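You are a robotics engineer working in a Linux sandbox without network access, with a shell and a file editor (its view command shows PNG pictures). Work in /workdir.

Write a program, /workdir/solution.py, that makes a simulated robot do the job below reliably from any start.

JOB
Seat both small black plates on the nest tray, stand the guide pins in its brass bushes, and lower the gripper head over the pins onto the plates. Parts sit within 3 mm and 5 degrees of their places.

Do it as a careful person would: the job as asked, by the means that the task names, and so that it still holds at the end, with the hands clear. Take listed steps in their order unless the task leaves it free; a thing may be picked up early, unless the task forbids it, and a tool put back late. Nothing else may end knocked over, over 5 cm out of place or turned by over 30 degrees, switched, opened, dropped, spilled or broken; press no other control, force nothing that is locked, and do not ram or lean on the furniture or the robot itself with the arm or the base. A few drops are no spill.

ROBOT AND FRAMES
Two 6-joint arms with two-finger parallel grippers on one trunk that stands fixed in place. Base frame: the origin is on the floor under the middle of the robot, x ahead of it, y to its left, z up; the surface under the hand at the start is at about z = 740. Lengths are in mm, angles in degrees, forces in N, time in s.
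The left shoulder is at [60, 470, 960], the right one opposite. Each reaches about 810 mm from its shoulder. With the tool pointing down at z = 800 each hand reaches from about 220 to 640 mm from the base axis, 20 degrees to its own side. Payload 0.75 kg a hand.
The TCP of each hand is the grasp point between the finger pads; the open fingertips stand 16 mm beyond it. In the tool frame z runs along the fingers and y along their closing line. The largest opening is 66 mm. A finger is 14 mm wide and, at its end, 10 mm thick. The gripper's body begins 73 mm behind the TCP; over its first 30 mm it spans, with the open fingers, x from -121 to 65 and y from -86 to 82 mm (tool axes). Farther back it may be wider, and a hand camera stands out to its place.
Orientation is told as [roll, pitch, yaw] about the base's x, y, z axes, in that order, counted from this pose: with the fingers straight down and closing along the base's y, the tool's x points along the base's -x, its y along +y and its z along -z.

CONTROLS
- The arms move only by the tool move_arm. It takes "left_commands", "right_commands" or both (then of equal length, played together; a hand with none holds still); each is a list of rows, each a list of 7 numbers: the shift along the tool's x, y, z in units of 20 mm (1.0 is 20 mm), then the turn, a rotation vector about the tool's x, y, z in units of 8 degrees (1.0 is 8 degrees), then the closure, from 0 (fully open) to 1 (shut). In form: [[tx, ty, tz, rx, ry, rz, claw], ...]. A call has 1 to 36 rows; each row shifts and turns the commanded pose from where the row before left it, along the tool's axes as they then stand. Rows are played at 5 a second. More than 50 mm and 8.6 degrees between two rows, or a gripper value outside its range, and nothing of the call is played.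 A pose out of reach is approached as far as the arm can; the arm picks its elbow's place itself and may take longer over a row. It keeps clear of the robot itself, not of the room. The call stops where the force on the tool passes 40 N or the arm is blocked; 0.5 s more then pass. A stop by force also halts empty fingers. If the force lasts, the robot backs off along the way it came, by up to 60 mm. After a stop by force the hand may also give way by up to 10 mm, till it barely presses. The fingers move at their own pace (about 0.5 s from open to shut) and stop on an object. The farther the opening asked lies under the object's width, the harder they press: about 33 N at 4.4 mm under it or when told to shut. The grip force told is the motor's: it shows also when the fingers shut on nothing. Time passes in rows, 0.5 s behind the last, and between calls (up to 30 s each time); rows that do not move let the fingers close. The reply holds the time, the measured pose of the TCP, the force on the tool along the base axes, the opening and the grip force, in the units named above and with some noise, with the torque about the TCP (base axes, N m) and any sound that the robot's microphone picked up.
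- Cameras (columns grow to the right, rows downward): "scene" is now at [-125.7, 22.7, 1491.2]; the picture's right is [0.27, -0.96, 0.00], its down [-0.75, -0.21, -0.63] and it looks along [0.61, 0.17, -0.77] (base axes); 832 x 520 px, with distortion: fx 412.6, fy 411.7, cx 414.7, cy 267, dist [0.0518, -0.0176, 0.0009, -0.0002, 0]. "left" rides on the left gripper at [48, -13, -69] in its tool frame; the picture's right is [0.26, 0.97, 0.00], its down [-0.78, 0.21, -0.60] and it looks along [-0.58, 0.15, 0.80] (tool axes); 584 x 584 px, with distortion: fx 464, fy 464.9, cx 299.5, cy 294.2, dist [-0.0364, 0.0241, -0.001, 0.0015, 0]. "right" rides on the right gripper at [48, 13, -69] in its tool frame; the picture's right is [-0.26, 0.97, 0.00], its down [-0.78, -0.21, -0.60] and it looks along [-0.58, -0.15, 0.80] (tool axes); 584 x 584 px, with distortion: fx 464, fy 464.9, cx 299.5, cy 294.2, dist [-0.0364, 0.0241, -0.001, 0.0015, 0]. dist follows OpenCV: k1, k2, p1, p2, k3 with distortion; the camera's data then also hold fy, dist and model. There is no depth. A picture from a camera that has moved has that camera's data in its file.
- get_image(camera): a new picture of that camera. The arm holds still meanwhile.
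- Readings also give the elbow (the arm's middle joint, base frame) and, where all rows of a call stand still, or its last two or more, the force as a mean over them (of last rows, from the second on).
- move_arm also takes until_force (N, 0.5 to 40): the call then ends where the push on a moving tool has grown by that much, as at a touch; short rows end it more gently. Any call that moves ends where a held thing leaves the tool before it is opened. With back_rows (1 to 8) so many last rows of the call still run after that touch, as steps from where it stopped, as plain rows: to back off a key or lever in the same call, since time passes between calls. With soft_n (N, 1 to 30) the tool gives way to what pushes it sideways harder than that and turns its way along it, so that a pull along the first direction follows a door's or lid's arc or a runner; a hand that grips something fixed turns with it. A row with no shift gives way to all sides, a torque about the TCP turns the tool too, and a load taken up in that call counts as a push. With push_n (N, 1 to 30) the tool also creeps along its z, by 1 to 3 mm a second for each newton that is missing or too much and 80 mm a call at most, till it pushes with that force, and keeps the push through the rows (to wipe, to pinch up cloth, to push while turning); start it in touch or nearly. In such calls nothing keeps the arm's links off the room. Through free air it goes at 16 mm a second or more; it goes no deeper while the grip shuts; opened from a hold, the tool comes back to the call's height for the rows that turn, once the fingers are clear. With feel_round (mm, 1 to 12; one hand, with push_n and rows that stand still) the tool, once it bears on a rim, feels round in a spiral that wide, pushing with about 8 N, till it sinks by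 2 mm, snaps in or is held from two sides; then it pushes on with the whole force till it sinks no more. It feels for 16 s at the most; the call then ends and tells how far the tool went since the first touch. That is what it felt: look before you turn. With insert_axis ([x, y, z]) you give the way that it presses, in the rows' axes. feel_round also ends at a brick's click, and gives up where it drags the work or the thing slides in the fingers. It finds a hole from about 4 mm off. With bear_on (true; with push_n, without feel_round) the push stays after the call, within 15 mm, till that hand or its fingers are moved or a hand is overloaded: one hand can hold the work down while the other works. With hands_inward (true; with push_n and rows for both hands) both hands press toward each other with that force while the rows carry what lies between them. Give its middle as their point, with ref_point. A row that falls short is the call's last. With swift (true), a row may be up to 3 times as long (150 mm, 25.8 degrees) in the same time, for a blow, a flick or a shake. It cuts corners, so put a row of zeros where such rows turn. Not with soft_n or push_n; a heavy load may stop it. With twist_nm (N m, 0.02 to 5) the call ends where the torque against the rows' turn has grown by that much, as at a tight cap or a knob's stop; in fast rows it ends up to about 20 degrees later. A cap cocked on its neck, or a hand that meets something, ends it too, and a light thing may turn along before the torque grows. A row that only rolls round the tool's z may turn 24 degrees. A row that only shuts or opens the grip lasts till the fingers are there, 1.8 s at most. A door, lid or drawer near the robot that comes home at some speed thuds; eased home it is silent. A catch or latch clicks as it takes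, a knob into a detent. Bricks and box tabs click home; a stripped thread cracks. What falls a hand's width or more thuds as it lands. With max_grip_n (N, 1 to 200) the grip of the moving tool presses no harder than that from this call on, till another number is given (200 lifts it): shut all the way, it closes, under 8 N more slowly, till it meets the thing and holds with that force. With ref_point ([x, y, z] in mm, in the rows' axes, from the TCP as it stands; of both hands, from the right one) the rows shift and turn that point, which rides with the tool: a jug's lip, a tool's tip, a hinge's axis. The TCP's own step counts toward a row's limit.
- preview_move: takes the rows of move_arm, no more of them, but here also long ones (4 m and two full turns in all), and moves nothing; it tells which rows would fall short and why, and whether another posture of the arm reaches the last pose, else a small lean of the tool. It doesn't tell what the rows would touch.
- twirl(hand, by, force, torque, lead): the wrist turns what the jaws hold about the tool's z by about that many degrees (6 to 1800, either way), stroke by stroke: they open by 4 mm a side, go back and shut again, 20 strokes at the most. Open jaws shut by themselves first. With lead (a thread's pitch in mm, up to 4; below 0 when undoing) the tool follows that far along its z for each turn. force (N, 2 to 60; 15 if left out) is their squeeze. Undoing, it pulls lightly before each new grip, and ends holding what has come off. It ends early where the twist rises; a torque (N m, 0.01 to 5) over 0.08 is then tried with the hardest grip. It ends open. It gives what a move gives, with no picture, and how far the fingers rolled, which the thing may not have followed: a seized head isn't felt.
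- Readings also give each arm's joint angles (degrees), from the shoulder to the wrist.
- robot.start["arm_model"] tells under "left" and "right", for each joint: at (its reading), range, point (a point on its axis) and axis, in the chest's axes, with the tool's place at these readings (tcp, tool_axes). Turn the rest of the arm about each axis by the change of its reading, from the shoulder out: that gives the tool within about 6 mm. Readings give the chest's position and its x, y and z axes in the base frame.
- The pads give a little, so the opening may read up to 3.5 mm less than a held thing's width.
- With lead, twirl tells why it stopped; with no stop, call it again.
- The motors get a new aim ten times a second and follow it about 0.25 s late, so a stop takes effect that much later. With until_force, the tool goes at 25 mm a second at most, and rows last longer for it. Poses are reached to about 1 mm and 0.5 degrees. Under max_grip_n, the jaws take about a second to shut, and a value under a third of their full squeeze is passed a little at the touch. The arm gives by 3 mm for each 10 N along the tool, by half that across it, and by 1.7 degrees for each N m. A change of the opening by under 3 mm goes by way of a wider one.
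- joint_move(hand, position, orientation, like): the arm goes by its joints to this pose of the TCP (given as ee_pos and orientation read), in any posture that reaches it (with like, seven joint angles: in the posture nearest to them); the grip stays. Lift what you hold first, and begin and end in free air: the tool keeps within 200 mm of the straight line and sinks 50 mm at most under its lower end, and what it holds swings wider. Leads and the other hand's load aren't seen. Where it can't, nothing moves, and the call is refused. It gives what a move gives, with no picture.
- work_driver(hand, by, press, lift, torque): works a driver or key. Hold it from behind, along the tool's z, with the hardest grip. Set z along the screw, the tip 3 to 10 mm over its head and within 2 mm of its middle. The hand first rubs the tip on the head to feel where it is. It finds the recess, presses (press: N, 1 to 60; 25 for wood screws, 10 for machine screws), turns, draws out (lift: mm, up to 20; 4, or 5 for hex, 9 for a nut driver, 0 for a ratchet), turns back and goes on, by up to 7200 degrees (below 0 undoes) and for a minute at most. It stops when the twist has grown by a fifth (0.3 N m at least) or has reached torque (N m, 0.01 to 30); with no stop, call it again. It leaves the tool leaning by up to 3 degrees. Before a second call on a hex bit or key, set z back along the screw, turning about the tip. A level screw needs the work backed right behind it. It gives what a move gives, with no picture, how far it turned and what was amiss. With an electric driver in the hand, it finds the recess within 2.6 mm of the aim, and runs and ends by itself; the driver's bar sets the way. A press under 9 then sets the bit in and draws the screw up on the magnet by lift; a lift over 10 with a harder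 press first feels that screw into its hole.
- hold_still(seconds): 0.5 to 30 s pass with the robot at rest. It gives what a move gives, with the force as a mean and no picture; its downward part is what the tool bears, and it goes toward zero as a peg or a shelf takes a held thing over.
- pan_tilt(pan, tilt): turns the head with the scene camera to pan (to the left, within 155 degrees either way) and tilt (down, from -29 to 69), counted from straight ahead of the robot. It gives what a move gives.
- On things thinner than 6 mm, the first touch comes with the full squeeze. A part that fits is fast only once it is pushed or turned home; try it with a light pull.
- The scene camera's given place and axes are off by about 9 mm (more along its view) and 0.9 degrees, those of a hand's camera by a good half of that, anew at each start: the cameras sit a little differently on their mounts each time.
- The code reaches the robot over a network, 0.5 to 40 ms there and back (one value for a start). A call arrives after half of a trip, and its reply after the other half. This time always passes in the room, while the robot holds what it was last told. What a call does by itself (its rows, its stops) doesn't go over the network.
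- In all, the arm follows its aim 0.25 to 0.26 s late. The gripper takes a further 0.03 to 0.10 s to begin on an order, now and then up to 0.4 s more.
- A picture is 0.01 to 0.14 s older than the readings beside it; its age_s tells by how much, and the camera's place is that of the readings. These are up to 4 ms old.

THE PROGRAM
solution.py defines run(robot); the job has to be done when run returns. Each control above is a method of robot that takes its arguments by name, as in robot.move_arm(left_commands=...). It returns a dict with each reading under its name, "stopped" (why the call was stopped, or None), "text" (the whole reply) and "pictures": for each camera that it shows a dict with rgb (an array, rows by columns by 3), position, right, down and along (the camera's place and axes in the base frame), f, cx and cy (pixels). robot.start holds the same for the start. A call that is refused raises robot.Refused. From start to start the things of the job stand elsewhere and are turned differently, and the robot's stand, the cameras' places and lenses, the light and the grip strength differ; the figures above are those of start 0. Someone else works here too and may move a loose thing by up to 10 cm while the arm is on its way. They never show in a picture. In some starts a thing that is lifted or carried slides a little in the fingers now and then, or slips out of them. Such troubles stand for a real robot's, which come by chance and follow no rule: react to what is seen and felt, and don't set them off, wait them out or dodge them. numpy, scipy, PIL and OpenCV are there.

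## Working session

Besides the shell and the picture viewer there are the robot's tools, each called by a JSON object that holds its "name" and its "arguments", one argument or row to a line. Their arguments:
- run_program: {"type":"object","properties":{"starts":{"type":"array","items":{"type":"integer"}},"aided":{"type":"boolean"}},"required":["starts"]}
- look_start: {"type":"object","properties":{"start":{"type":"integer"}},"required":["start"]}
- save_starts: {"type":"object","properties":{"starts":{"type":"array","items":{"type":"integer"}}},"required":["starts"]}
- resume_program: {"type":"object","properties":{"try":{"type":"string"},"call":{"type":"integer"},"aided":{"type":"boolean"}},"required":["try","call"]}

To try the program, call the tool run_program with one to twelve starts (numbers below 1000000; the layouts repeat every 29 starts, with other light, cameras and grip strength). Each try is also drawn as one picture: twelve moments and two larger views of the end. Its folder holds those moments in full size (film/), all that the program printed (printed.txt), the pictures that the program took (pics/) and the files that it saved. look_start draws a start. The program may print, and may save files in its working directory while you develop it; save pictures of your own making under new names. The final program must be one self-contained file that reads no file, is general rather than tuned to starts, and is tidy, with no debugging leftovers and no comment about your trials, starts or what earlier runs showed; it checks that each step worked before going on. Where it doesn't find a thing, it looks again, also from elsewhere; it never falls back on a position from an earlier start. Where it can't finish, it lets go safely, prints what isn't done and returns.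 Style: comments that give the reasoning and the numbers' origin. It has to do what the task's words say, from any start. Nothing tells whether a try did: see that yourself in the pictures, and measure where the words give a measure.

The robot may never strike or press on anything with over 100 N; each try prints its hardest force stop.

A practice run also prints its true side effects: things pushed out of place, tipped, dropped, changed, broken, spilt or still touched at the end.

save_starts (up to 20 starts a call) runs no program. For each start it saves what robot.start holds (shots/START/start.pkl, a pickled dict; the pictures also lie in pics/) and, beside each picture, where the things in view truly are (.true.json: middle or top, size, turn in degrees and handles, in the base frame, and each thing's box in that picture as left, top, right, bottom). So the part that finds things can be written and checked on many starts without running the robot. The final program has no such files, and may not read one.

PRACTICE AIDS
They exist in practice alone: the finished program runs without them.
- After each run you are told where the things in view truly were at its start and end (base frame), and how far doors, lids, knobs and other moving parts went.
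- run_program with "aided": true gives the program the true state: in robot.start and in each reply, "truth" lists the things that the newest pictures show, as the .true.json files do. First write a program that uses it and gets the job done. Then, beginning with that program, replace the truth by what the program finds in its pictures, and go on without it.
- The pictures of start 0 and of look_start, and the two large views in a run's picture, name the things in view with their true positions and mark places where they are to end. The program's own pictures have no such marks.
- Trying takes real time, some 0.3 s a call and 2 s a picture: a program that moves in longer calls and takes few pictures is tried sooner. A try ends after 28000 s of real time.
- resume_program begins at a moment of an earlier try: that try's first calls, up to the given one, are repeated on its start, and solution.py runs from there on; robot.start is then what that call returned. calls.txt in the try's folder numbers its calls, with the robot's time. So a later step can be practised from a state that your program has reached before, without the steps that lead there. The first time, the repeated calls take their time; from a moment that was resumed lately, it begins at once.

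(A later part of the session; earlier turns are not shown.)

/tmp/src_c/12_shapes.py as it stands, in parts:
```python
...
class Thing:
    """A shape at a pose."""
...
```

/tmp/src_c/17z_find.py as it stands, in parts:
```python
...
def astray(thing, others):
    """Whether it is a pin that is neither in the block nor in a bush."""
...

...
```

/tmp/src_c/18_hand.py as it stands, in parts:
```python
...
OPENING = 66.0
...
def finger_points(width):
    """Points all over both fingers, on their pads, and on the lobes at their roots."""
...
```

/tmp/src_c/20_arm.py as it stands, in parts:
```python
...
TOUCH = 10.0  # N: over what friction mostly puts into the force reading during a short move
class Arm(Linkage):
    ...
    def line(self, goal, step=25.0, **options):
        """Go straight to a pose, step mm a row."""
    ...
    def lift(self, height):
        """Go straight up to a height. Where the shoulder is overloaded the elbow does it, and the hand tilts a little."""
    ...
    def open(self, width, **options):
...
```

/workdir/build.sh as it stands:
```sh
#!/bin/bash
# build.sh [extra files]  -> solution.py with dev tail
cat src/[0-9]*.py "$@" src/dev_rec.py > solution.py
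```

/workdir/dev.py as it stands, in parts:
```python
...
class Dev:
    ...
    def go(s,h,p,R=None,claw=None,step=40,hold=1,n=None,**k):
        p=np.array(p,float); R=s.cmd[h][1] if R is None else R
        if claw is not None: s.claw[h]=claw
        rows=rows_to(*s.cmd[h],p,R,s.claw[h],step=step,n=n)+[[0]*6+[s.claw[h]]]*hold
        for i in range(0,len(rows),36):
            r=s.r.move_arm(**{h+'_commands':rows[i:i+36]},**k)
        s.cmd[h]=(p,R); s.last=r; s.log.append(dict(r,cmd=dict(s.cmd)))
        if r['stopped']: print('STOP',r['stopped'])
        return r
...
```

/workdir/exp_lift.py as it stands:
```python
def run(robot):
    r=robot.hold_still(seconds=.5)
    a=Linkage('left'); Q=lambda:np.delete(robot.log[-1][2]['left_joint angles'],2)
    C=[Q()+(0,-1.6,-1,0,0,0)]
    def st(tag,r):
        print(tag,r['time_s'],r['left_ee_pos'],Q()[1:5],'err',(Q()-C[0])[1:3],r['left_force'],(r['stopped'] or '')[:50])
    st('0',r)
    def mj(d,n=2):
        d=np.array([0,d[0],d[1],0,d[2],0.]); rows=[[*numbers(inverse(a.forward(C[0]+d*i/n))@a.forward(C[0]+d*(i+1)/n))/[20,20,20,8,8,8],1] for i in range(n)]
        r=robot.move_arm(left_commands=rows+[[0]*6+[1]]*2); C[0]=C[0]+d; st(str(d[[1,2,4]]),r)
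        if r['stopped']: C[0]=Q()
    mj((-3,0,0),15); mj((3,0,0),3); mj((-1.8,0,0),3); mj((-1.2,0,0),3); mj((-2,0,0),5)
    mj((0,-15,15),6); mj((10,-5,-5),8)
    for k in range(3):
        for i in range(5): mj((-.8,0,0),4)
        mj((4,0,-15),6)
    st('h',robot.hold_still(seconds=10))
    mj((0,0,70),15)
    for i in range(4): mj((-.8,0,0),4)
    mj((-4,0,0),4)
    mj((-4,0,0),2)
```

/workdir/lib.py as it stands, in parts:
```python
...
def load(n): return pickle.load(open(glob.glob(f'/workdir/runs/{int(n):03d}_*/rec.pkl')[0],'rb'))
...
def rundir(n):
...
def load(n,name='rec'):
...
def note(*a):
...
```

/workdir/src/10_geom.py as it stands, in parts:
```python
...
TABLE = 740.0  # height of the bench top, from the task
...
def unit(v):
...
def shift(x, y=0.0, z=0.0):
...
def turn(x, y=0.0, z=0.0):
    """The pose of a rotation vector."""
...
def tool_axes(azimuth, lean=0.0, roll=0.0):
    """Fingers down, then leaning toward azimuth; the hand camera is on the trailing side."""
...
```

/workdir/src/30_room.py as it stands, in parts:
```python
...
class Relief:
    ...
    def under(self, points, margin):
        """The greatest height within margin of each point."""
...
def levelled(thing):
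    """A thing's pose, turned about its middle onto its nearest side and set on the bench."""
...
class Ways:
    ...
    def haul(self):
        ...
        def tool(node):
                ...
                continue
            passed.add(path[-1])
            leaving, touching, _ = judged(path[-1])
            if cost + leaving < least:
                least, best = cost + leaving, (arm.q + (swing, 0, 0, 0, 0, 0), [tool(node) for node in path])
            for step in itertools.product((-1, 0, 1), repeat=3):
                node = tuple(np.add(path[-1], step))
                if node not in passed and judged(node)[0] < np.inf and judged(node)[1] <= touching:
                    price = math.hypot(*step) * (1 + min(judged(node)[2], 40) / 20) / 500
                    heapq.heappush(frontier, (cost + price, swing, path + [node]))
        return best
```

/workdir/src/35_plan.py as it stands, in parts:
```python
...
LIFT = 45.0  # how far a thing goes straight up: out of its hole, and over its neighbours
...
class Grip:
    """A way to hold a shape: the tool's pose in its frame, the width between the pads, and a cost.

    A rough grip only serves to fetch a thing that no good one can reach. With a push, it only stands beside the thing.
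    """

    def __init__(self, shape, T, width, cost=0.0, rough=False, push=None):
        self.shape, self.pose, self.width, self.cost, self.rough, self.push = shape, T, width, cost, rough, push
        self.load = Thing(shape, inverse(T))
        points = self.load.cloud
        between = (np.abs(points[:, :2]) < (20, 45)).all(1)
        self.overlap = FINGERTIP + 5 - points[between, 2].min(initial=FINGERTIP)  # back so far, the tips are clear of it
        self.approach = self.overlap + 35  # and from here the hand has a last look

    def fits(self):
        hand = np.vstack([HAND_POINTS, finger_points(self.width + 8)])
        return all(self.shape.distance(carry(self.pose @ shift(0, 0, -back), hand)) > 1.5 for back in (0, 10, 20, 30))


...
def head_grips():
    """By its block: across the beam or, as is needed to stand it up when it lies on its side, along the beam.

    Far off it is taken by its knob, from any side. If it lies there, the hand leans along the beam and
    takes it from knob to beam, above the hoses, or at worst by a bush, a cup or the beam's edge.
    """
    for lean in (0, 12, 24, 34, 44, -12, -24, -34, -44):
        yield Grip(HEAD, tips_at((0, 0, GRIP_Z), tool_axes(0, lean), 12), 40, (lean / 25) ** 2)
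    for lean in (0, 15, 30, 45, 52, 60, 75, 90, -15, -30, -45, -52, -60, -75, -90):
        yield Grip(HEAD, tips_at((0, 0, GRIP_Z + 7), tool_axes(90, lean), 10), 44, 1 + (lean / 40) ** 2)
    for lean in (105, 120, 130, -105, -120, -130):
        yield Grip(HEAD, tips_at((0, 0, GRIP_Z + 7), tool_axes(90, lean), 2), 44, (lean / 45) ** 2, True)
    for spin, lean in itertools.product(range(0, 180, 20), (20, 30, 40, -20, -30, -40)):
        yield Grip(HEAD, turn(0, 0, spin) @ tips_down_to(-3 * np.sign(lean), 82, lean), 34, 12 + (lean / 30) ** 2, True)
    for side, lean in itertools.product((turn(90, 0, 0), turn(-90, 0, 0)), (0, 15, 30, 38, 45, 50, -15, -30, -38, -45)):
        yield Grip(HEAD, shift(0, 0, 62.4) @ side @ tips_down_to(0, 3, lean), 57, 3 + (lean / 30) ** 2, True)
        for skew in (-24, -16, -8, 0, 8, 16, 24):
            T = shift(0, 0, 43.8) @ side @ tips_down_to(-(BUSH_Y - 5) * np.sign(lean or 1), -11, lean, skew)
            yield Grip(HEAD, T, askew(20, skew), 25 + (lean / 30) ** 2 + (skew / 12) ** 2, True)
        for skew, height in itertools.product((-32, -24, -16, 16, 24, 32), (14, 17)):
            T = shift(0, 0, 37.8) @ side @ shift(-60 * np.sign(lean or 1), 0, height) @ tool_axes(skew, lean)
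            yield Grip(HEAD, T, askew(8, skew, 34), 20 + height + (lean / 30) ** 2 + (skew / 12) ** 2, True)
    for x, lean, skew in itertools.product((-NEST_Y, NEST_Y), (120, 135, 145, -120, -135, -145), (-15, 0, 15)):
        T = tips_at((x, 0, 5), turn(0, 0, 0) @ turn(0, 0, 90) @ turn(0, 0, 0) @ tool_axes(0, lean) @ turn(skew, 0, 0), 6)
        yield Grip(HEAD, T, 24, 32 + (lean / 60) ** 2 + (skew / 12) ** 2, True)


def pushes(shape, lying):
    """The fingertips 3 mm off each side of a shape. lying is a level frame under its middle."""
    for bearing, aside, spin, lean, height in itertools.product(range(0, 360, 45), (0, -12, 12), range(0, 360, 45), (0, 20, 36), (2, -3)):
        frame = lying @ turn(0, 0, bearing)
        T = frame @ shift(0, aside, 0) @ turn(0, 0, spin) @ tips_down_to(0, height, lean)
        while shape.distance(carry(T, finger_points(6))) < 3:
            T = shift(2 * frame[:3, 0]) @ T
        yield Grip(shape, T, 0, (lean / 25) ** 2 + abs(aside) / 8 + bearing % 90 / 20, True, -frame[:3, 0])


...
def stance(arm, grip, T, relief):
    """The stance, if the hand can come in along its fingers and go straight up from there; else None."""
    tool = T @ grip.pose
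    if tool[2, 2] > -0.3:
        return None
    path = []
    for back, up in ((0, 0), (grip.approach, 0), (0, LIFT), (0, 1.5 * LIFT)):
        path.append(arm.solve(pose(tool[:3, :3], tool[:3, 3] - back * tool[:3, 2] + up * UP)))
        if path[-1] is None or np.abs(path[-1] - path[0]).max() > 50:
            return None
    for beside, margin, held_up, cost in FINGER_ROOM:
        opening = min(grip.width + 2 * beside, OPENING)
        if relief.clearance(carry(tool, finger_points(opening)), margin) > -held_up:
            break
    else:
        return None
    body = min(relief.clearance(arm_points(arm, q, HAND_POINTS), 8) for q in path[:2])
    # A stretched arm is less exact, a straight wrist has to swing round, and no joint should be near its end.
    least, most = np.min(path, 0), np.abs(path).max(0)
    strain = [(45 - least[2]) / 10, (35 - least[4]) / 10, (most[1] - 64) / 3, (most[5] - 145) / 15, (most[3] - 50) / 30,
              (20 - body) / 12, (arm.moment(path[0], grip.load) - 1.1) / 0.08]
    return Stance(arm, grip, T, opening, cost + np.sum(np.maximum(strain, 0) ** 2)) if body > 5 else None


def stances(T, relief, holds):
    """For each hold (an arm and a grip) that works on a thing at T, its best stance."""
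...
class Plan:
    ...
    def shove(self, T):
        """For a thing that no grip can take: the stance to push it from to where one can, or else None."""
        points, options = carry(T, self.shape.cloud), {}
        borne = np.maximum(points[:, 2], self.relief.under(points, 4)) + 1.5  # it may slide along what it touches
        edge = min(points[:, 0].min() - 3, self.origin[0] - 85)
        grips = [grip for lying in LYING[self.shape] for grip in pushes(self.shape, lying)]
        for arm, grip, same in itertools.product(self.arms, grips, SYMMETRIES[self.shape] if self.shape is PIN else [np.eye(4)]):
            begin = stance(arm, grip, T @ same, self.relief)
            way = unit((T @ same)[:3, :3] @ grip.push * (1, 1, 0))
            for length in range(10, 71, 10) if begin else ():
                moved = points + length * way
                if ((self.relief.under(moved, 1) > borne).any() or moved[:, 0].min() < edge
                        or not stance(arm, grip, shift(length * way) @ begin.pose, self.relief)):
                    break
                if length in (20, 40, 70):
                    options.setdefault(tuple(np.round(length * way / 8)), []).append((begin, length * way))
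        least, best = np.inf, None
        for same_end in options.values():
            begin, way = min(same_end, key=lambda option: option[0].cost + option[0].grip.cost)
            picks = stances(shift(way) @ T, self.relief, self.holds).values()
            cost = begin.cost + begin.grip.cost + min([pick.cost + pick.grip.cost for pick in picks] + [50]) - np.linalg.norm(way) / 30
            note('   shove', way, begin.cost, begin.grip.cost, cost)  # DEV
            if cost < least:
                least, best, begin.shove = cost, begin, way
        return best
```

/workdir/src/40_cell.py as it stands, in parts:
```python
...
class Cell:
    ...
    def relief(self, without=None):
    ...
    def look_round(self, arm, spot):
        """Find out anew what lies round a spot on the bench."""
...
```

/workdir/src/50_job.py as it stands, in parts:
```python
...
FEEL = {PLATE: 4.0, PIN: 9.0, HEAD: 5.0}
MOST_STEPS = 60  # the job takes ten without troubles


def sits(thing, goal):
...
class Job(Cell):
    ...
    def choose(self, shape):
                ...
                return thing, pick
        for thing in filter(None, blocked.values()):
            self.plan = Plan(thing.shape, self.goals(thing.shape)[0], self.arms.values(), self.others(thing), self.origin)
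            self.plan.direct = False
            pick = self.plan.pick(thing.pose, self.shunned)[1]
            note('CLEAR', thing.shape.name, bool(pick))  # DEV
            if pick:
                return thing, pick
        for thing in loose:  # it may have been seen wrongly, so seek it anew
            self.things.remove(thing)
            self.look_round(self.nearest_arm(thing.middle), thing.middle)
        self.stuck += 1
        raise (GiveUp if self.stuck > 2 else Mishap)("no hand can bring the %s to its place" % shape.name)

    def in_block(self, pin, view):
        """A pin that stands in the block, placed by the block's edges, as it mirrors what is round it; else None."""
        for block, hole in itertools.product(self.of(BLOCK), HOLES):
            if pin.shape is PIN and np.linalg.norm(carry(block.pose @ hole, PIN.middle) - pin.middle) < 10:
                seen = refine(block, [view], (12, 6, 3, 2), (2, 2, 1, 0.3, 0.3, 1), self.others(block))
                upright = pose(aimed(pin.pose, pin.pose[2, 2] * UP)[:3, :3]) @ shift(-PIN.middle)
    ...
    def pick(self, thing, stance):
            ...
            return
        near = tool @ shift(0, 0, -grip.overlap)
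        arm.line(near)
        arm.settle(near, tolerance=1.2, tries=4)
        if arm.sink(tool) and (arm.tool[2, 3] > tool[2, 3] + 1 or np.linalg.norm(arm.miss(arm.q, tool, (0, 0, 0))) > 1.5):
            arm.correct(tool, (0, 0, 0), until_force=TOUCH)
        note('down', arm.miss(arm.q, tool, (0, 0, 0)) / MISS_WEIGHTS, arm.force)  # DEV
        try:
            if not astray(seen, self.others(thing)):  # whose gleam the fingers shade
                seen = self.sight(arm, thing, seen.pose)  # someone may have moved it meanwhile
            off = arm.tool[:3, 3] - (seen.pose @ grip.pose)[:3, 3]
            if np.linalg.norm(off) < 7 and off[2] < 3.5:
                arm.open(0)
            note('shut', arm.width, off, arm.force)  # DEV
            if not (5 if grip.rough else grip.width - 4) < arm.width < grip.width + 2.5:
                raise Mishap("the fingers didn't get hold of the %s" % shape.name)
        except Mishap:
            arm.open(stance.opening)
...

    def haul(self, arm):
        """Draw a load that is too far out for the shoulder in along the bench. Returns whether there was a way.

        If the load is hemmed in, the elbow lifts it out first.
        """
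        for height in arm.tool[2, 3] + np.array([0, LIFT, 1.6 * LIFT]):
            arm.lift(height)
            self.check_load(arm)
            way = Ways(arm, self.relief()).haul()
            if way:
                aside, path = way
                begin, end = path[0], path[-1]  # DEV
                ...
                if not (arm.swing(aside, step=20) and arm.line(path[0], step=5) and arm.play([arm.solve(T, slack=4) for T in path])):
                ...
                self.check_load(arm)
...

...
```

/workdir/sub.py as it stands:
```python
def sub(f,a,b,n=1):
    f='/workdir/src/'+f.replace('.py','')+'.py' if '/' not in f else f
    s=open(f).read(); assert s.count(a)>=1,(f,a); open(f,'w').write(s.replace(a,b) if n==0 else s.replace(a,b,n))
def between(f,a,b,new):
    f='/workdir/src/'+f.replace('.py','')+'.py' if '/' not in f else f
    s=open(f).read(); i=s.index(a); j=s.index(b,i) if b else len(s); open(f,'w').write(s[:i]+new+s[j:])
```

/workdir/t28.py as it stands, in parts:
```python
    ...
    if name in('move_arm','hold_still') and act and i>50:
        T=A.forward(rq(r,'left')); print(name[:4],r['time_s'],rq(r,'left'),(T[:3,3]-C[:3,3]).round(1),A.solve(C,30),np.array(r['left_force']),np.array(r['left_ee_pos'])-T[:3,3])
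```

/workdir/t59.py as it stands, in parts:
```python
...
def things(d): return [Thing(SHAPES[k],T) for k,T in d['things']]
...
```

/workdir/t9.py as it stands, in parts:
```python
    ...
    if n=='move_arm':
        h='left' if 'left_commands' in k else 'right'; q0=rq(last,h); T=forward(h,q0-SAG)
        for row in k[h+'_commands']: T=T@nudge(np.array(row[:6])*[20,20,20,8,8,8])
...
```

View /workdir/v/a.png

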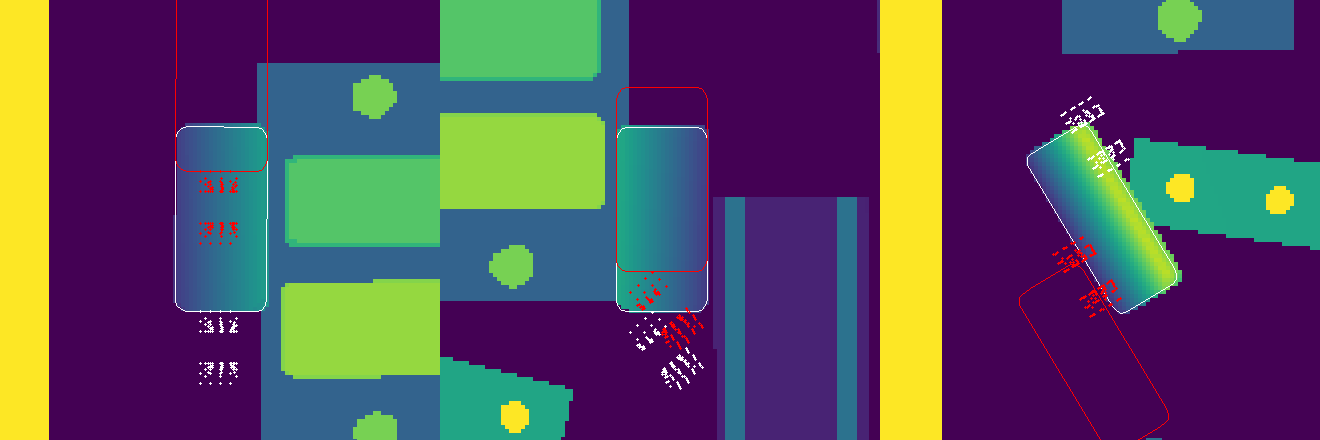

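```bash
cd /workdir && cp -r src /tmp/src_d && cat > /tmp/e.py <<'EOF'
from sub import *
sub('35_plan', "turn(0, 0, 0) @ turn(0, 0, 90) @ turn(0, 0, 0) @ tool_axes(0, lean) @ turn(skew, 0, 0)", "tool_axes(90, lean, skew)")
sub('35_plan', "A rough grip only serves to fetch a thing that no good one can reach. With a push, it only stands beside the thing.",
 "A rough grip only serves to fetch a thing that no good one can reach. With a push (a direction),\n    the shut fingers only stand beside the thing.")
sub('35_plan', "finger_points(6))) < 3:", "finger_points(0))) < 4:")
sub('35_plan', "The fingertips 3 mm off each side", "The shut fingers 4 mm off each side")
sub('35_plan', "range(0, 360, 45), (0, 20, 36), (2, -3)):", "range(0, 360, 45), (0, 20, 36), (2, -3)):")
sub('35_plan', "opening = min(grip.width + 2 * beside, OPENING)", "opening = min(grip.width + 2 * beside, OPENING) if grip.push is None else 0")
sub('35_plan', """            picks = stances(shift(way) @ T, self.relief, self.holds).values()
""", """            end = Thing(self.shape, shift(way) @ T)
            free = self.relief.under(points + way, 1).max() == TABLE
            picks = stances(levelled(end) if free else end.pose, self.relief, self.holds).values()
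""")
sub('50_job', """        for thing in loose:  # it may have been seen wrongly, so seek it anew
""", """        self.stuck += 1
        for thing, i in plans if self.stuck in SHOVES else ():
            push = plans[thing, i].shove(thing.pose) if i == 0 and not blocked[thing, i] else None
            note('SHOVE', push and (push.arm.side, push.shove))  # DEV
            if push:
                return thing, push
        for thing in loose:  # it may have been seen wrongly, so seek it anew
""")
sub('50_job', """        self.stuck += 1
        raise (GiveUp if self.stuck > 2 else Mishap)""", """        raise (GiveUp if self.stuck > max(SHOVES) else Mishap)""")
sub('50_job', """MOST_STEPS = 60  # the job takes ten without troubles
""", """MOST_STEPS = 60  # the job takes ten without troubles
SHOVES = (2, 3, 4, 6, 7)  # of the times that no grip is found, those when the part is pushed rather than sought anew
""")
sub('50_job', """        try:
            if not astray(seen""", """        if stance.shove is not None:
            return self.shove(thing, stance)
        try:
            if not astray(seen""")
sub('50_job', """    def haul(self, arm):
        \"\"\"Draw a load""", """    def shove(self, thing, stance):
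        \"\"\"With the fingers down beside a thing, push it along lightly and see where it has got to.\"\"\"
        arm = stance.arm
        arm.line(shift(stance.shove) @ arm.tool, step=5, until_force=1.5 * TOUCH)
        note('shoved', arm.tool[:3, 3] - (stance.pose @ stance.grip.pose)[:3, 3], arm.force)  # DEV
        arm.line(shift(-4 * unit(stance.shove)) @ arm.tool)
        arm.lift(arm.tool[2, 3] + LIFT)
        arm.open(OPENING)
        self.things.remove(thing)
        self.look_round(arm, thing.middle + stance.shove)

    def haul(self, arm):
        \"\"\"Draw a load""")
sub('30_room', "price = math.hypot(*step) * (1", "price = math.hypot(*step[:2], 1.6 * step[2]) * (1")
EOF
PYTHONPATH=.:$PYTHONPATH python /tmp/e.py && cat lib.py | head -30 && time python t98.py 2>&1 | tail -50 | cut -c1-200
```

```text
import glob,pickle,sys
for _f in sorted(glob.glob('/workdir/src/[0-9]*.py')): exec(compile(open(_f).read(),_f,'exec'))
np.set_printoptions(suppress=True,precision=2,linewidth=190)
def load(n): return pickle.load(open(glob.glob(f'/workdir/runs/{int(n):03d}_*/rec.pkl')[0],'rb'))
def rq(r,h): return np.delete(np.array(r[h+'_joint angles'],float),2)
def grid(T,cols,out='/workdir/v/a.png'):
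    H=max(t.shape[0] for t in T);W=max(t.shape[1] for t in T)
    T=[np.pad(t,((0,H-t.shape[0]),(0,W-t.shape[1]),(0,0))) for t in T]
    while len(T)%cols: T.append(T[0]*0)
    cv2.imwrite(out,np.vstack([np.hstack(T[i:i+cols]) for i in range(0,len(T),cols)]))
def pics(n):
    "list of (camera, shot, last reply, truth)"
    out=[];L=load(n);last=L[0][2]
    for name,k,r in L[1:]:
        if name=='get_image': out.append((k['camera'],r['pictures'][k['camera']],last,r.get('truth')))
        elif 'left_ee_pos' in r: last=r
    return out
def given(shot): return pose(Rotation.from_matrix(np.array([shot['right'],shot['down'],shot['along']]).T).as_matrix(),shot['position'])
def draw(view,things,s=1.5,crop=None,mask=False,others=True):
    im=view.rgb[...,::-1].copy()
    if mask: im[view.clear==0,2]=120
    im=cv2.resize(im,None,fx=s,fy=s,interpolation=cv2.INTER_CUBIC); A=[]
    for t in things:
        P,uv,n,off,cl=view.match(t.shape,inverse(view.camera)@t.pose,2.0,[o for o in things if o is not t] if others else ()); A+=list(uv); off=np.where(cl>0,abs(off),9).min(1)
        for p,o in zip(uv,off): cv2.circle(im,tuple(np.round(((p+.5)*s-.5)*16).astype(int)),int(12+s*3),(0,0,255) if abs(o)<1 else (255,255,0),-1,cv2.LINE_AA,4)
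    if crop and len(A):
        a=np.maximum(np.min(A,0)-crop,0)*s;b=(np.max(A,0)+crop)*s; im=im[int(a[1]):int(b[1]),int(a[0]):int(b[0])]
    return im
import os
def rundir(n):
   shove [ 0.05 20.    0.  ] 0.0 0.6 50.0
   shove [ 0.1 40.   0. ] 0.0 0.6 49.3
   shove [ 0.17 70.    0.  ] 0.0 0.6 21.1
   shove [ -0.05 -20.    -0.  ] 0.3 0.6 50.2
   shove [ -0.1 -40.   -0. ] 0.3 0.6 49.6
   shove [ -0.17 -70.    -0.  ] 0.3 0.6 48.6
43.8 t 28 ('left', array([ 0.17, 70.  ,  0.  ]), 0, 0.250766286026655)
   shove [ -0.04 -20.    -0.  ] 0.0 0.6 50.0
   shove [ -0.07 -40.    -0.  ] 0.0 0.6 49.3
   shove [ -0.12 -70.    -0.  ] 0.0 2.1 49.7
   shove [ 0.04 20.    0.  ] 0.0 0.6 26.0
   shove [ 0.07 40.    0.  ] 0.0 0.6 49.3
   shove [ 0.12 70.    0.  ] 0.2 2.1 49.9
43.16 t 27 ('right', array([ 0.04, 20.  ,  0.  ]), 0, 16.489881417691194)
   shove [ 10.32 -17.13   0.  ] 0.3 3.6 53.2
   shove [ 20.64 -34.26   0.  ] 0.3 3.6 52.5
   shove [ 36.12 -59.96   0.  ] 0.3 3.6 51.5
   shove [ -1.14 -19.97  -0.  ] 0.0 4.3 53.7
   shove [ -2.28 -39.94  -0.  ] 0.0 4.3 53.0
   shove [ -3.98 -69.89  -0.  ] 0.0 4.3 52.0
118 t 27 ('left', array([ 36.12, -59.96,   0.  ]), 0, 10.914230941572237)
355 36 [('left', 24, np.float64(7.6), 33), ('left', 24, np.float64(10.1), 30), ('left', 24, np.float64(6.8), 45)]
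real	1m32.648s
user	1m29.641s
sys	0m0.526s
```

```bash
cd /workdir && cat > /tmp/e.py <<'EOF'
from sub import *
sub('35_plan', "range(10, 71, 10) if begin", "range(10, 111, 10) if begin")
sub('35_plan', "if length in (20, 40, 70):", "if length in (20, 40, 70, 110):")
sub('35_plan', "            note('   shove', way, begin.cost, begin.grip.cost, cost)  # DEV\n", "")
EOF
PYTHONPATH=.:$PYTHONPATH python /tmp/e.py && ./build.sh exp_stress.py && python -c "import solution" && cat lg.sh
```

```text
#!/bin/bash
# lg.sh run.start [pattern to keep]
d=$(printf "runs/%03d_start%s" ${1%.*} ${1#*.})
if [ -n "$2" ]; then grep -E "$2" $d/log.txt | cut -c1-${W:-170}; else grep -v "check\|home?\|found\|STOPPED\|tray" $d/log.txt | cut -c1-${W:-170}; fi
```

{"name": "run_program", "arguments": {
  "starts": [8,16,20],
  "aided": true
}}

```text
start 8: the program ran to its end; ended at 1075 s after 432 calls; force stops 0; side effects: none; picture: runs/044_start8/film.png
truly, at the start (base frame, mm): small black plate middle [500.0, -35.0, 755.0], turned -27.0 degrees; guide pin middle [312.0, 35.0, 792.0], turned -115.0 degrees; small black plate middle [499.0, 214.0, 744.0], turned 137.0 degrees; guide pin middle [357.0, 14.0, 792.0], turned -115.0 degrees; gripper head middle [686.0, 208.0, 785.0], turned -102.0 degrees; case middle [370.0, -155.0, 748.0], turned -87.0 degrees; pin block middle [334.0, 25.0, 752.0], turned -115.0 degrees; nest tray middle [365.0, 190.0, 757.0], turned -90.0 degrees; case middle [490.0, -155.0, 748.0], turned -92.0 degrees; ribbed rest middle [487.0, 42.0, 748.0], turned -95.0 degrees; brown mailer left inner wall middle [403.0, -289.0, 741.0], turned to -0.0 degrees (shut 90.0, open 0.0); blue plug middle [374.0, 401.0, 746.0], turned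 -90.0 degrees; yellow plug middle [306.0, 401.0, 746.0], turned -90.0 degrees; red plug middle [442.0, 401.0, 746.0], turned -90.0 degrees; brown mailer left wall top middle [403.0, -320.0, 741.0], turned to -0.0 degrees (shut 90.0, open 0.0); parking stand middle [605.0, 195.0, 761.0], turned -90.0 degrees
truly, at the end (base frame, mm): small black plate middle [365.0, 222.0, 772.0], turned -90.0 degrees; guide pin middle [365.0, 106.0, 801.0], turned 76.0 degrees; small black plate middle [365.0, 158.0, 772.0], turned 90.0 degrees; guide pin middle [365.0, 274.0, 801.0], turned 75.0 degrees; gripper head middle [366.0, 190.0, 821.0], turned 90.0 degrees; yellow plug middle [340.0, 491.0, 746.0], turned -90.0 degrees; brown mailer right front ear middle [330.0, -565.0, 741.0], turned to -0.0 degrees (shut 90.0, open 0.0); brown mailer front wall middle [329.0, -465.0, 741.0], turned to 0.0 degrees (shut 90.0, open 0.0); blue plug middle [408.0, 491.0, 746.0], turned -90.0 degrees; brown mailer right outer wall middle [403.0, -578.0, 741.0], turned to -0.0 degrees (shut 90.0, open 0.0); brown mailer middle [403.0, -465.0, 741.0], turned -90.0 degrees; yellow plug middle [306.0, 401.0, 746.0], turned -90.0 degrees; blue plug middle [374.0, 401.0, 746.0], turned -90.0 degrees; brown mailer right wall top middle [403.0, -610.0, 741.0], turned to -0.0 degrees (shut 90.0, open 0.0); red plug middle [476.0, 491.0, 746.0], turned -90.0 degrees; brown mailer right inner wall middle [403.0, -641.0, 741.0], turned to -0.0 degrees (shut 90.0, open 0.0)
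truly, parts that move: brown mailer left inner wall turns from 90 (shut) to 0 (open) degrees: -0 at the start, -0 to -0 on the way, -0 at the end; brown mailer left wall top turns from 90 (shut) to 0 (open) degrees: -0 at the start, -0 to -0 on the way, -0 at the end; brown mailer right front ear turns from 90 (shut) to 0 (open) degrees: -0 at the start, -0 to -0 on the way, -0 at the end; brown mailer front wall turns from 90 (shut) to 0 (open) degrees: 0 at the start, 0 to 0 on the way, 0 at the end; brown mailer right outer wall turns from 90 (shut) to 0 (open) degrees: -0 at the start, -0 to -0 on the way, -0 at the end; brown mailer right wall top turns from 90 (shut) to 0 (open) degrees: -0 at the start, -0 to -0 on the way, -0 at the end; brown mailer right inner wall turns from 90 (shut) to 0 (open) degrees: -0 at the start, -0 to -0 on the way, -0 at the end; brown mailer left front ear turns from 90 (shut) to 0 (open) degrees: -0 at the start, -0 to -0 on the way, -0 at the end
Trouble: the left arm was stopped on its way: dropped.
Trouble: the plate isn't where it was put.
Trouble: the plate is no longer where it was.
Trouble: the left arm was stopped on its way: dropped.
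The plates are seated, the pins stand in the bushes, and the head rests on the plates.
calls 433 pics 91 cpu 364

start 16: the program ran to its end; ended at 998 s after 424 calls; force stops 0; side effects: none; picture: runs/044_start16/film.png
truly, at the start (base frame, mm): small black plate middle [587.0, -108.0, 744.0], turned 9.0 degrees; guide pin middle [318.0, -58.0, 792.0], turned -104.0 degrees; small black plate middle [334.0, -225.0, 752.0], turned -151.0 degrees; guide pin middle [367.0, -70.0, 792.0], turned -104.0 degrees; gripper head middle [532.0, 171.0, 789.0], turned -31.0 degrees; pin block middle [342.0, -64.0, 752.0], turned -104.0 degrees; case middle [307.0, -300.0, 748.0], turned -90.0 degrees; nest tray middle [365.0, 90.0, 757.0], turned -90.0 degrees; case middle [490.0, -255.0, 748.0], turned -92.0 degrees; ribbed rest middle [505.0, -35.0, 748.0], turned -90.0 degrees; brown mailer left inner wall middle [403.0, -389.0, 741.0], turned to -0.0 degrees (shut 90.0, open 0.0); yellow plug middle [306.0, 301.0, 746.0], turned -90.0 degrees; blue plug middle [374.0, 301.0, 746.0], turned -90.0 degrees; brown mailer left wall top middle [403.0, -420.0, 741.0], turned to -0.0 degrees (shut 90.0, open 0.0); red plug middle [442.0, 301.0, 746.0], turned -90.0 degrees; parking stand middle [572.0, 130.0, 761.0], turned -87.0 degrees
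truly, at the end (base frame, mm): small black plate middle [365.0, 122.0, 772.0], turned -90.0 degrees; guide pin middle [365.0, 173.0, 801.0], turned -110.0 degrees; small black plate middle [365.0, 58.0, 772.0], turned 90.0 degrees; guide pin middle [365.0, 5.0, 801.0], turned -91.0 degrees; gripper head middle [365.0, 89.0, 821.0], turned -90.0 degrees; brown mailer front wall middle [329.0, -565.0, 741.0], turned to 0.0 degrees (shut 90.0, open 0.0); brown mailer left front ear middle [330.0, -465.0, 741.0], turned to -0.0 degrees (shut 90.0, open 0.0); brown mailer middle [403.0, -565.0, 741.0], turned -90.0 degrees; brown mailer left outer wall middle [403.0, -452.0, 741.0], turned to -0.0 degrees (shut 90.0, open 0.0); brown mailer left wall top middle [403.0, -420.0, 741.0], turned to -0.0 degrees (shut 90.0, open 0.0); yellow plug middle [340.0, 391.0, 746.0], turned -90.0 degrees; brown mailer right front ear middle [330.0, -665.0, 741.0], turned to -0.0 degrees (shut 90.0, open 0.0); brown mailer left inner wall middle [403.0, -389.0, 741.0], turned to -0.0 degrees (shut 90.0, open 0.0); blue plug middle [408.0, 391.0, 746.0], turned -90.0 degrees; brown mailer back wall middle [478.0, -565.0, 741.0], turned to -0.0 degrees (shut 90.0, open 0.0); brown mailer left back ear middle [476.0, -465.0, 741.0], turned to 0.0 degrees (shut 90.0, open 0.0)
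truly, parts that move: brown mailer left inner wall turns from 90 (shut) to 0 (open) degrees: -0 at the start, -0 to -0 on the way, -0 at the end; brown mailer left wall top turns from 90 (shut) to 0 (open) degrees: -0 at the start, -0 to -0 on the way, -0 at the end; brown mailer front wall turns from 90 (shut) to 0 (open) degrees: 0 at the start, 0 to 0 on the way, 0 at the end; brown mailer left front ear turns from 90 (shut) to 0 (open) degrees: -0 at the start, -0 to -0 on the way, -0 at the end; brown mailer left outer wall turns from 90 (shut) to 0 (open) degrees: -0 at the start, -0 to -0 on the way, -0 at the end; brown mailer right front ear turns from 90 (shut) to 0 (open) degrees: -0 at the start, -0 to -0 on the way, -0 at the end; brown mailer back wall turns from 90 (shut) to 0 (open) degrees: -0 at the start, -0 to -0 on the way, -0 at the end; brown mailer left back ear turns from 90 (shut) to 0 (open) degrees: 0 at the start, 0 to 0 on the way, 0 at the end
Trouble: the plate couldn't be brought to its place as it was held.
Trouble: the plate is no longer where it was.
Trouble: the right arm was stopped on its way: dropped.
Trouble: the left arm was stopped on its way: dropped.
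The plates are seated, the pins stand in the bushes, and the head rests on the plates.
calls 425 pics 78 cpu 369

start 20: the program ran to its end; ended at 1466 s after 561 calls; force stops 0; side effects: none; picture: runs/044_start20/film.png
truly, at the start (base frame, mm): small black plate middle [508.0, -136.0, 753.0], turned 146.0 degrees; guide pin middle [301.0, -68.0, 792.0], turned -114.0 degrees; small black plate middle [444.0, 149.0, 752.0], turned 112.0 degrees; guide pin middle [347.0, -89.0, 792.0], turned -114.0 degrees; gripper head middle [624.0, 74.0, 789.0], turned 26.0 degrees; nest tray middle [315.0, 140.0, 757.0], turned -90.0 degrees; pin block middle [324.0, -79.0, 752.0], turned -114.0 degrees; case middle [320.0, -205.0, 748.0], turned -87.0 degrees; ribbed rest middle [438.0, 45.0, 748.0], turned -96.0 degrees; case middle [499.0, -221.0, 748.0], turned -80.0 degrees; blue plug middle [324.0, 351.0, 746.0], turned -90.0 degrees; red plug middle [392.0, 351.0, 746.0], turned -90.0 degrees; yellow plug middle [256.0, 351.0, 746.0], turned -90.0 degrees; parking stand middle [569.0, 105.0, 761.0], turned -104.0 degrees; brown mailer left inner wall middle [353.0, -339.0, 741.0], turned to -0.0 degrees (shut 90.0, open 0.0); brown mailer left wall top middle [353.0, -370.0, 741.0], turned to -0.0 degrees (shut 90.0, open 0.0)
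truly, at the end (base frame, mm): small black plate middle [315.0, 108.0, 772.0], turned 90.0 degrees; guide pin middle [315.0, 223.0, 801.0], turned -77.0 degrees; small black plate middle [315.0, 172.0, 772.0], turned -90.0 degrees; guide pin middle [315.0, 55.0, 801.0], turned -78.0 degrees; gripper head middle [315.0, 139.0, 821.0], turned 90.0 degrees; brown mailer middle [353.0, -515.0, 741.0], turned -90.0 degrees; brown mailer front wall middle [279.0, -515.0, 741.0], turned to 0.0 degrees (shut 90.0, open 0.0); blue plug middle [358.0, 441.0, 746.0], turned -90.0 degrees; yellow plug middle [290.0, 441.0, 746.0], turned -90.0 degrees; brown mailer back wall middle [428.0, -515.0, 741.0], turned to -0.0 degrees (shut 90.0, open 0.0); brown mailer right front ear middle [280.0, -615.0, 741.0], turned to -0.0 degrees (shut 90.0, open 0.0); brown mailer right outer wall middle [353.0, -628.0, 741.0], turned to -0.0 degrees (shut 90.0, open 0.0); brown mailer left front ear middle [280.0, -415.0, 741.0], turned to -0.0 degrees (shut 90.0, open 0.0); red plug middle [426.0, 441.0, 746.0], turned -90.0 degrees; brown mailer left outer wall middle [353.0, -402.0, 741.0], turned to -0.0 degrees (shut 90.0, open 0.0); brown mailer right back ear middle [426.0, -615.0, 741.0], turned to 0.0 degrees (shut 90.0, open 0.0)
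truly, parts that move: brown mailer left inner wall turns from 90 (shut) to 0 (open) degrees: -0 at the start, -0 to -0 on the way, -0 at the end; brown mailer left wall top turns from 90 (shut) to 0 (open) degrees: -0 at the start, -0 to -0 on the way, -0 at the end; brown mailer front wall turns from 90 (shut) to 0 (open) degrees: 0 at the start, 0 to 0 on the way, 0 at the end; brown mailer back wall turns from 90 (shut) to 0 (open) degrees: -0 at the start, -0 to -0 on the way, -0 at the end; brown mailer right front ear turns from 90 (shut) to 0 (open) degrees: -0 at the start, -0 to -0 on the way, -0 at the end; brown mailer right outer wall turns from 90 (shut) to 0 (open) degrees: -0 at the start, -0 to -0 on the way, -0 at the end; brown mailer left front ear turns from 90 (shut) to 0 (open) degrees: -0 at the start, -0 to -0 on the way, -0 at the end; brown mailer left outer wall turns from 90 (shut) to 0 (open) degrees: -0 at the start, -0 to -0 on the way, -0 at the end
Trouble: the plate is no longer where it was.
Trouble: the right arm was stopped on its way: dropped.
Trouble: the plate doesn't sit in its place.
Trouble: the plate is no longer where it was.
Trouble: the left arm was stopped on its way: dropped.
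The plates are seated, the pins stand in the bushes, and the head rests on the plates.
calls 562 pics 114 cpu 624
```

```bash
cd /workdir && for s in 8 16 20; do echo "== $s"; W=150 ./lg.sh 44.$s "PLAN|SHOVE|shoved|MISHAP|DROP|HAUL|CLEAR|TRAY M"; done
```

```text
== 8
[72] PLAN plate 1 7.60 ('left', 46, 26, 62)
[88] DROP plate [440.9  57.7 801.3]
[90] MISHAP the left arm was stopped on its way: dropped
[103] PLAN plate 1 2.90 ('left', 46, 8, 58)
[143] MISHAP the plate isn't where it was put
[156] TRAY MOVED 20.84 -16.17 -4.05
[156] PLAN plate 0 1.35 ('left', 46, 2, 62)
[161] MISHAP the plate is no longer where it was
[212] PLAN plate 0 4.07 ('left', 46, 12, 58)
[243] PLAN plate 0 1.78 ('left', 46, 1, 62)
[278] PLAN pin 0 0.00 ('left', 12, 1, 28)
[307] PLAN pin 0 0.00 ('left', 12, 0, 28)
[337] PLAN head 0 6.97 ('left', 44, 30, 60)
[351] HAUL 0.00 [-0.   0.1  0.1] 70.00 [-135.   125.8    0. ] 1.020
[363] DROP head [527.5 308.9 842.7]
[365] MISHAP the left arm was stopped on its way: dropped
[377] PLAN head 0 0.00 ('left', 40, 5, 56)
== 16
[73] PLAN plate 0 18.02 ('right', 52, 34, 66.0)
[95] MISHAP the plate couldn't be brought to its place as it was held
[108] PLAN plate 0 11.34 ('right', 46, 26, 54)
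[113] MISHAP the plate is no longer where it was
[126] TRAY MOVED 20.71 -15.78 -3.93
[126] PLAN plate 0 9.71 ('right', 46, 34, 62)
[142] DROP plate [488.   23.2 804.5]
[144] MISHAP the right arm was stopped on its way: dropped
[157] PLAN plate 0 10.08 ('right', 46, 24, 58)
[185] PLAN plate 1 2.48 ('right', 46, 24, 62)
[240] PLAN plate 0 2.28 ('left', 46, 0, 58)
[274] PLAN pin 0 0.23 ('left', 12, 12, 28)
[306] PLAN pin 0 0.16 ('right', 12, 1, 28)
[337] PLAN head 0 0.23 ('left', 40, 4, 56)
[360] DROP head [443.5 146.1 873.5]
[362] MISHAP the left arm was stopped on its way: dropped
[374] PLAN head 0 4.52 ('left', 44, 32, 60)
== 20
[72] PLAN plate 0 8.84 ('right', 46, 17, 62)
[77] MISHAP the plate is no longer where it was
[90] PLAN plate 0 21.86 ('right', 46, 34, 62)
[96] PLAN plate 0 8.84 ('right', 46, 25, 62)
[116] DROP plate [508.3 -16.6 826.1]
[118] MISHAP the right arm was stopped on its way: dropped
[131] PLAN plate 0 28.57 ('right', 46, 41, 58)
[137] PLAN plate 0 9.34 ('right', 46, 24, 58)
[172] PLAN plate 0 3.76 ('left', 46, 25, 54)
[203] MISHAP the plate doesn't sit in its place
[216] TRAY MOVED 20.78 -15.58 -3.99
[216] PLAN plate 1 0.78 ('left', 46, 0, 62)
[245] CLEAR head True
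[266] HAUL -9.00 [ 49.4  89.1 -48.1] 95.00 [-128.6   91.     0. ] 1.018
[288] PLAN plate 0 1.44 ('left', 46, 13, 62)
[293] MISHAP the plate is no longer where it was
[344] PLAN plate 0 2.01 ('left', 46, 12, 62)
[370] PLAN pin 0 0.23 ('left', 12, 12, 28)
[408] PLAN pin 0 0.23 ('right', 12, 12, 28)
[441] PLAN head 0 5.54 ('left', 44, 30, 60)
[455] HAUL 0.00 [-0.4  0.2  1.8] 70.00 [-127.5   84.1    0. ] 1.020
[465] DROP head [364.2 173.  918.9]
[467] MISHAP the left arm was stopped on its way: dropped
[479] PLAN head 0 10.83 ('left', 44, 50, 60)
[508] PLAN head 0 0.00 ('left', 40, 0, 56)
```

```bash
cd /workdir && W=200 ./lg.sh 44.8 "^\[(1[45][0-9]|16[0-9]|17[0-9]|2[01][0-9])\]" | grep -v "check\|home?" | head -30; echo; W=200 ./lg.sh 44.20 "^\[(2[1-9][0-9]|3[0-4][0-9])\]" | grep -v "check\|home?\|sink" | head -40
```

```text
[143] tray 0.07 147 [ 0.8  0.6  0.4 -0.   0.   0. ]
[143] after 0.60 148 [1.1 1.3 0.6] tilt 2.71 False ([345.0, 173.0, 773.0], 93.0, 9)
[143] MISHAP the plate isn't where it was put
[156]   sought tray 0.94 806 [ 20.8 -16.2  -0.4  -0.   -0.   -4. ]
[156] TRAY MOVED 20.84 -16.17 -4.05
[156]   found plate 0.85 [582.5 194.1 761.4] [-2.3 -1.4 89.7] ([499.0, 214.0, 744.0], 137.0, 0)
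[156] PLAN plate 0 1.35 ('left', 46, 2, 62)
[161] hover plate -0.00 89 moved [ 0.7 -1.1 -0.2] ([499.0, 214.0, 744.0], 137.0, 0)
[161] MISHAP the plate is no longer where it was
[174]   sought tray 0.17 1069 [308.9  69.1  -1.1   0.   -0.  -85.2]
[212]   found plate 0.86 [343.7 176.9 772.2] [-8.  -3.1  3.7] ([345.0, 173.0, 773.0], 93.0, 9)
[212] PLAN plate 0 4.07 ('left', 46, 12, 58)
[218] hover plate 0.90 148 moved [ 0.2 -0.2  0.8] ([345.0, 173.0, 773.0], 93.0, 9)

[216]   sought tray 0.90 814 [ 20.8 -15.6  -0.   -0.1  -0.   -4. ]
[216] TRAY MOVED 20.78 -15.58 -3.99
[216]   found plate 0.78 [545.9 111.1 760.8] [-2.8 -0.7 75.3] ([442.0, 43.0, 760.0], 120.0, 0)
[216] PLAN plate 1 0.78 ('left', 46, 0, 62)
[221] hover plate 0.90 108 moved [ 0.3  0.8 -0.3] ([442.0, 43.0, 760.0], 120.0, 0)
[228] down [ 1.4 -1.  -0.1 -0.1 -0.1 -0.1] [-5.5  6.8  1.2]
[230] hover plate 0.89 111 moved [-0.  -0.3 -0.3] ([442.0, 43.0, 760.0], 120.0, 0)
[231] shut 45.40 [ 1.3 -0.5 -0.8] [-0.7  1.3  3.7]
[231] moment 0.963
[234] held 0.81 0.81 102 w 45.40 [ 1.  -0.1 -0.6  0.2  0.1  0.2] [441.3  45.9 801.1] ([442.0, 42.0, 802.0], 119.0, 0)
[234] PUT True 1.50 55.40 [  0.4 -32.   32. ]
[238] held 0.93 0.93 103 w 45.40 [-0.3 -0.1  0.1 -0.3  0.1 -0. ] [312.7 112.6 788.6] ([314.0, 111.0, 788.0], 90.0, 0)
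[238] tray 0.67 46 [ 0.3 -0.8  0.7  0.  -0.  -0.1]
[240] near [-0.6 -0.3  6.5 -0.1  0.1 -0.1] [-0.7  2.8 -0.2]
[241] down [-0.   0.4 -1.2  0.  -0.1 -0.1] [-0.4  1.1  6. ]
[245] tray 0.67 112 [0.6 0.1 0.4 0.  0.1 0.1]
[245] after 0.92 104 [ 0.2 -0.1 -0.3] tilt 0.18 True ([315.0, 108.0, 772.0], 90.0, 0)
[245] CLEAR head True
[251] hover head 0.86 224 moved [ 0.2 -0.7 -0. ] ([624.0, 74.0, 789.0], 26.0, 5)
[257] down [ 0.3 -0.5  0.7 -0.2  0.  -0.3] [-2.4  0.1  2.3]
[259] hover head 0.79 86 moved [ 0.1  0.4 -0.8] ([624.0, 74.0, 789.0], 26.0, 5)
[260] shut 43.60 [ 0.1 -0.8  1.5] [-6.3  3.5  2.1]
[260] moment 1.274
[262] held 0.79 0.79 71 w 43.60 [ 0.3  0.   0.3 -0.1 -0.3 -0.5] [621.8  78.8 788.1] ([624.0, 74.0, 789.0], 26.0, 5)
[266] held 0.81 0.81 72 w 43.60 [ 0.   0.  -0.  -0.1 -0.  -0.1] [617.1  84.3 833.7] ([618.0, 79.0, 834.0], 27.0, 12)
[266] HAUL -9.00 [ 49.4  89.1 -48.1] 95.00 [-128.6   91.     0. ] 1.018
[271] hauled [123.  -87.    3.6  -1.8  -0.5 -67.9] [ 8.2 -3.3 -6.8]
[273] held 0.67 0.76 73 w 43.60 [-0.5 -0.2 -0.1 -0.6 -2.5 -0.2] [666.2 177.6 788. ] ([669.0, 170.0, 789.0], 63.0, 2)
[277] tray 0.00 0 [0. 0. 0. 0. 0. 0.]
[277] after 0.87 153 [-2.   0.8 -1.8] tilt 0.22 True ([666.0, 170.0, 785.0], 64.0, 0)
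[288] PLAN plate 0 1.44 ('left', 46, 13, 62)
[293] hover plate -0.11 123 moved [ 0.7  2.2 -0.6] ([315.0, 108.0, 772.0], 90.0, 0)
[293] MISHAP the plate is no longer where it was
[306]   sought tray 0.19 479 [106.1 -61.1  -0.8   0.    0.   -7.7]
[344]   found plate 0.86 [287.6 188.  772.6] [   5.5  -11.9 -175.6] ([291.0, 185.0, 773.0], -87.0, 8)
[344] PLAN plate 0 2.01 ('left', 46, 12, 62)
```

```bash
cd /workdir && cat > /tmp/a.py <<'EOF'
from lib import *
L=pickle.load(open(rundir('44.20')+'/rec.pkl','rb'))
for i in range(263,274):
    name,k,r=L[i]
    if name=='move_arm':
        rows=np.array(k.get('left_commands')); print(i,len(rows),np.abs(rows[:,:6]).sum(0),r['stopped'],r['left_joint angles'],r['left_force']); print('   ',r['text'][:330].replace('\n',' | '))
    else: print(i,name)
EOF
python - < /tmp/a.py; cat src/19_linkage.py
```

```text
# ---------------------------------------------------------------- an arm's kinematics
# Lengths and joint ranges are those of robot.start["arm_model"].

SHOULDER = {"left": np.array([60.0, 470.0, 960.0]), "right": np.array([60.0, -470.0, 960.0])}
UPPER_ARM, FOREARM, HAND = np.array([60.0, 0.0, 300.0]), 300.0, 199.7
# The ranges less a margin. The elbow is straight at 11 degrees and the wrist at 0: near these
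# a small step of the tool takes a large one of the joints.
JOINT_MIN = np.array([-170, -100, 26, -120, 14, -170])
JOINT_MAX = np.array([170, 68, 168, 120, 122, 170])
# The mass (kg) that the upper arm, the forearm and the hand each carry at their end, for an arm of this build.
CARRIED = np.array([2.08, 1.21, 0.41])
# The shoulder holds any load, but raises only so much moment (kg m): briskly, surely if slowly, and at best.
EASY_MOMENT, SURE_MOMENT, MOST_MOMENT = 1.05, 1.12, 1.2


class Linkage:
    """An arm and its camera as they truly are: as given, but for errors that differ at each start."""
    # The usual size of these errors: the shoulder's pose, the joints' zeros, the camera's mount.
    ERRORS = np.array([6, 2.5, 1.5, 0.25, 0.45, 0.01, 0.7, 0.5, 0.5, 2.5, 2.5, 2.5, 3, 3, 7, 0.4, 0.4, 0.4])

    def __init__(self, side):
        self.side = side
        # The arms mirror each other, so the joints that turn about a link count the other way on the left.
        self.sense = np.array([-1, 1, 1, -1, 1, -1]) if side == "left" else np.ones(6)
        self.given_mount = camera_mount(side)
        self.tune(np.zeros(18))

    def tune(self, errors):
        self.errors = errors
        self.base = shift(SHOULDER[self.side]) @ nudge(errors[:6])
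        self.offsets = errors[6:12]
        self.mount = self.given_mount @ nudge(errors[12:])

    def links(self, q):
        """Elbow, wrist and tool pose at the true joint angles q."""
        a = np.radians(q) * self.sense
        R = self.base[:3, :3] @ about_z(a[0]) @ about_y(a[1])
        elbow = self.base[:3, 3] + R @ UPPER_ARM
        R = R @ about_y(a[2])
        wrist = elbow + FOREARM * R[:, 2]
        R = R @ about_z(a[3]) @ about_y(a[4]) @ about_z(a[5])
        return elbow, wrist, pose(R, wrist + HAND * R[:, 2])

    def forward(self, q):
        return self.links(q)[2]

    def moment(self, q, load):
        """What the arm and its load (a thing in the tool frame, or None) weigh on the shoulder."""
        elbow, wrist, tool = self.links(q)
        links = np.diff([self.base[:3, 3], elbow, wrist, tool[:3, 3]], axis=0)
        lever = CARRIED @ links + (WEIGHTS[load.shape] * (carry(tool, load.middle) - self.base[:3, 3]) if load else 0)
        return lever[:2] @ unit((links[0] + links[1])[:2]) / 1000

    def eye(self, reading):
        """The camera's pose at these joint readings."""
        return self.forward(reading + self.offsets) @ self.mount

    def solve(self, T, slack=0.0):
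        """True joint angles, elbow up, for a tool pose; None where it is out of comfortable reach."""
        x, y, z = ((T[:3, 3] - HAND * T[:3, 2] - self.base[:3, 3]) @ self.base[:3, :3]).tolist()
        d, upper, kink = math.hypot(x, y, z), math.hypot(*UPPER_ARM), math.atan2(UPPER_ARM[0], UPPER_ARM[2])
        if not 50 < d < upper + FOREARM:
            return None
        waist = math.atan2(y, x)
        shoulder = math.acos(z / d) - math.acos((upper ** 2 + d ** 2 - FOREARM ** 2) / (2 * upper * d)) - kink
        elbow = math.pi + kink - math.acos((upper ** 2 + FOREARM ** 2 - d ** 2) / (2 * upper * FOREARM))
        M = (self.base[:3, :3] @ about_z(waist) @ about_y(shoulder + elbow)).T @ T[:3, :3]
        wrist = math.atan2(M[1, 2], M[0, 2]), math.acos(min(max(M[2, 2], -1), 1)), math.atan2(M[2, 1], -M[2, 0])
        q = np.degrees([waist, shoulder, elbow, *wrist]) * self.sense
        inside = (q - self.offsets >= JOINT_MIN - slack) & (q - self.offsets <= JOINT_MAX + slack)
        return q if inside.all() else NoneTraceback (most recent call last):
  File "<stdin>", line 2, in <module>
FileNotFoundError: [Errno 2] No such file or directory: '/workdir/runs/044_start20/rec.pkl'
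```

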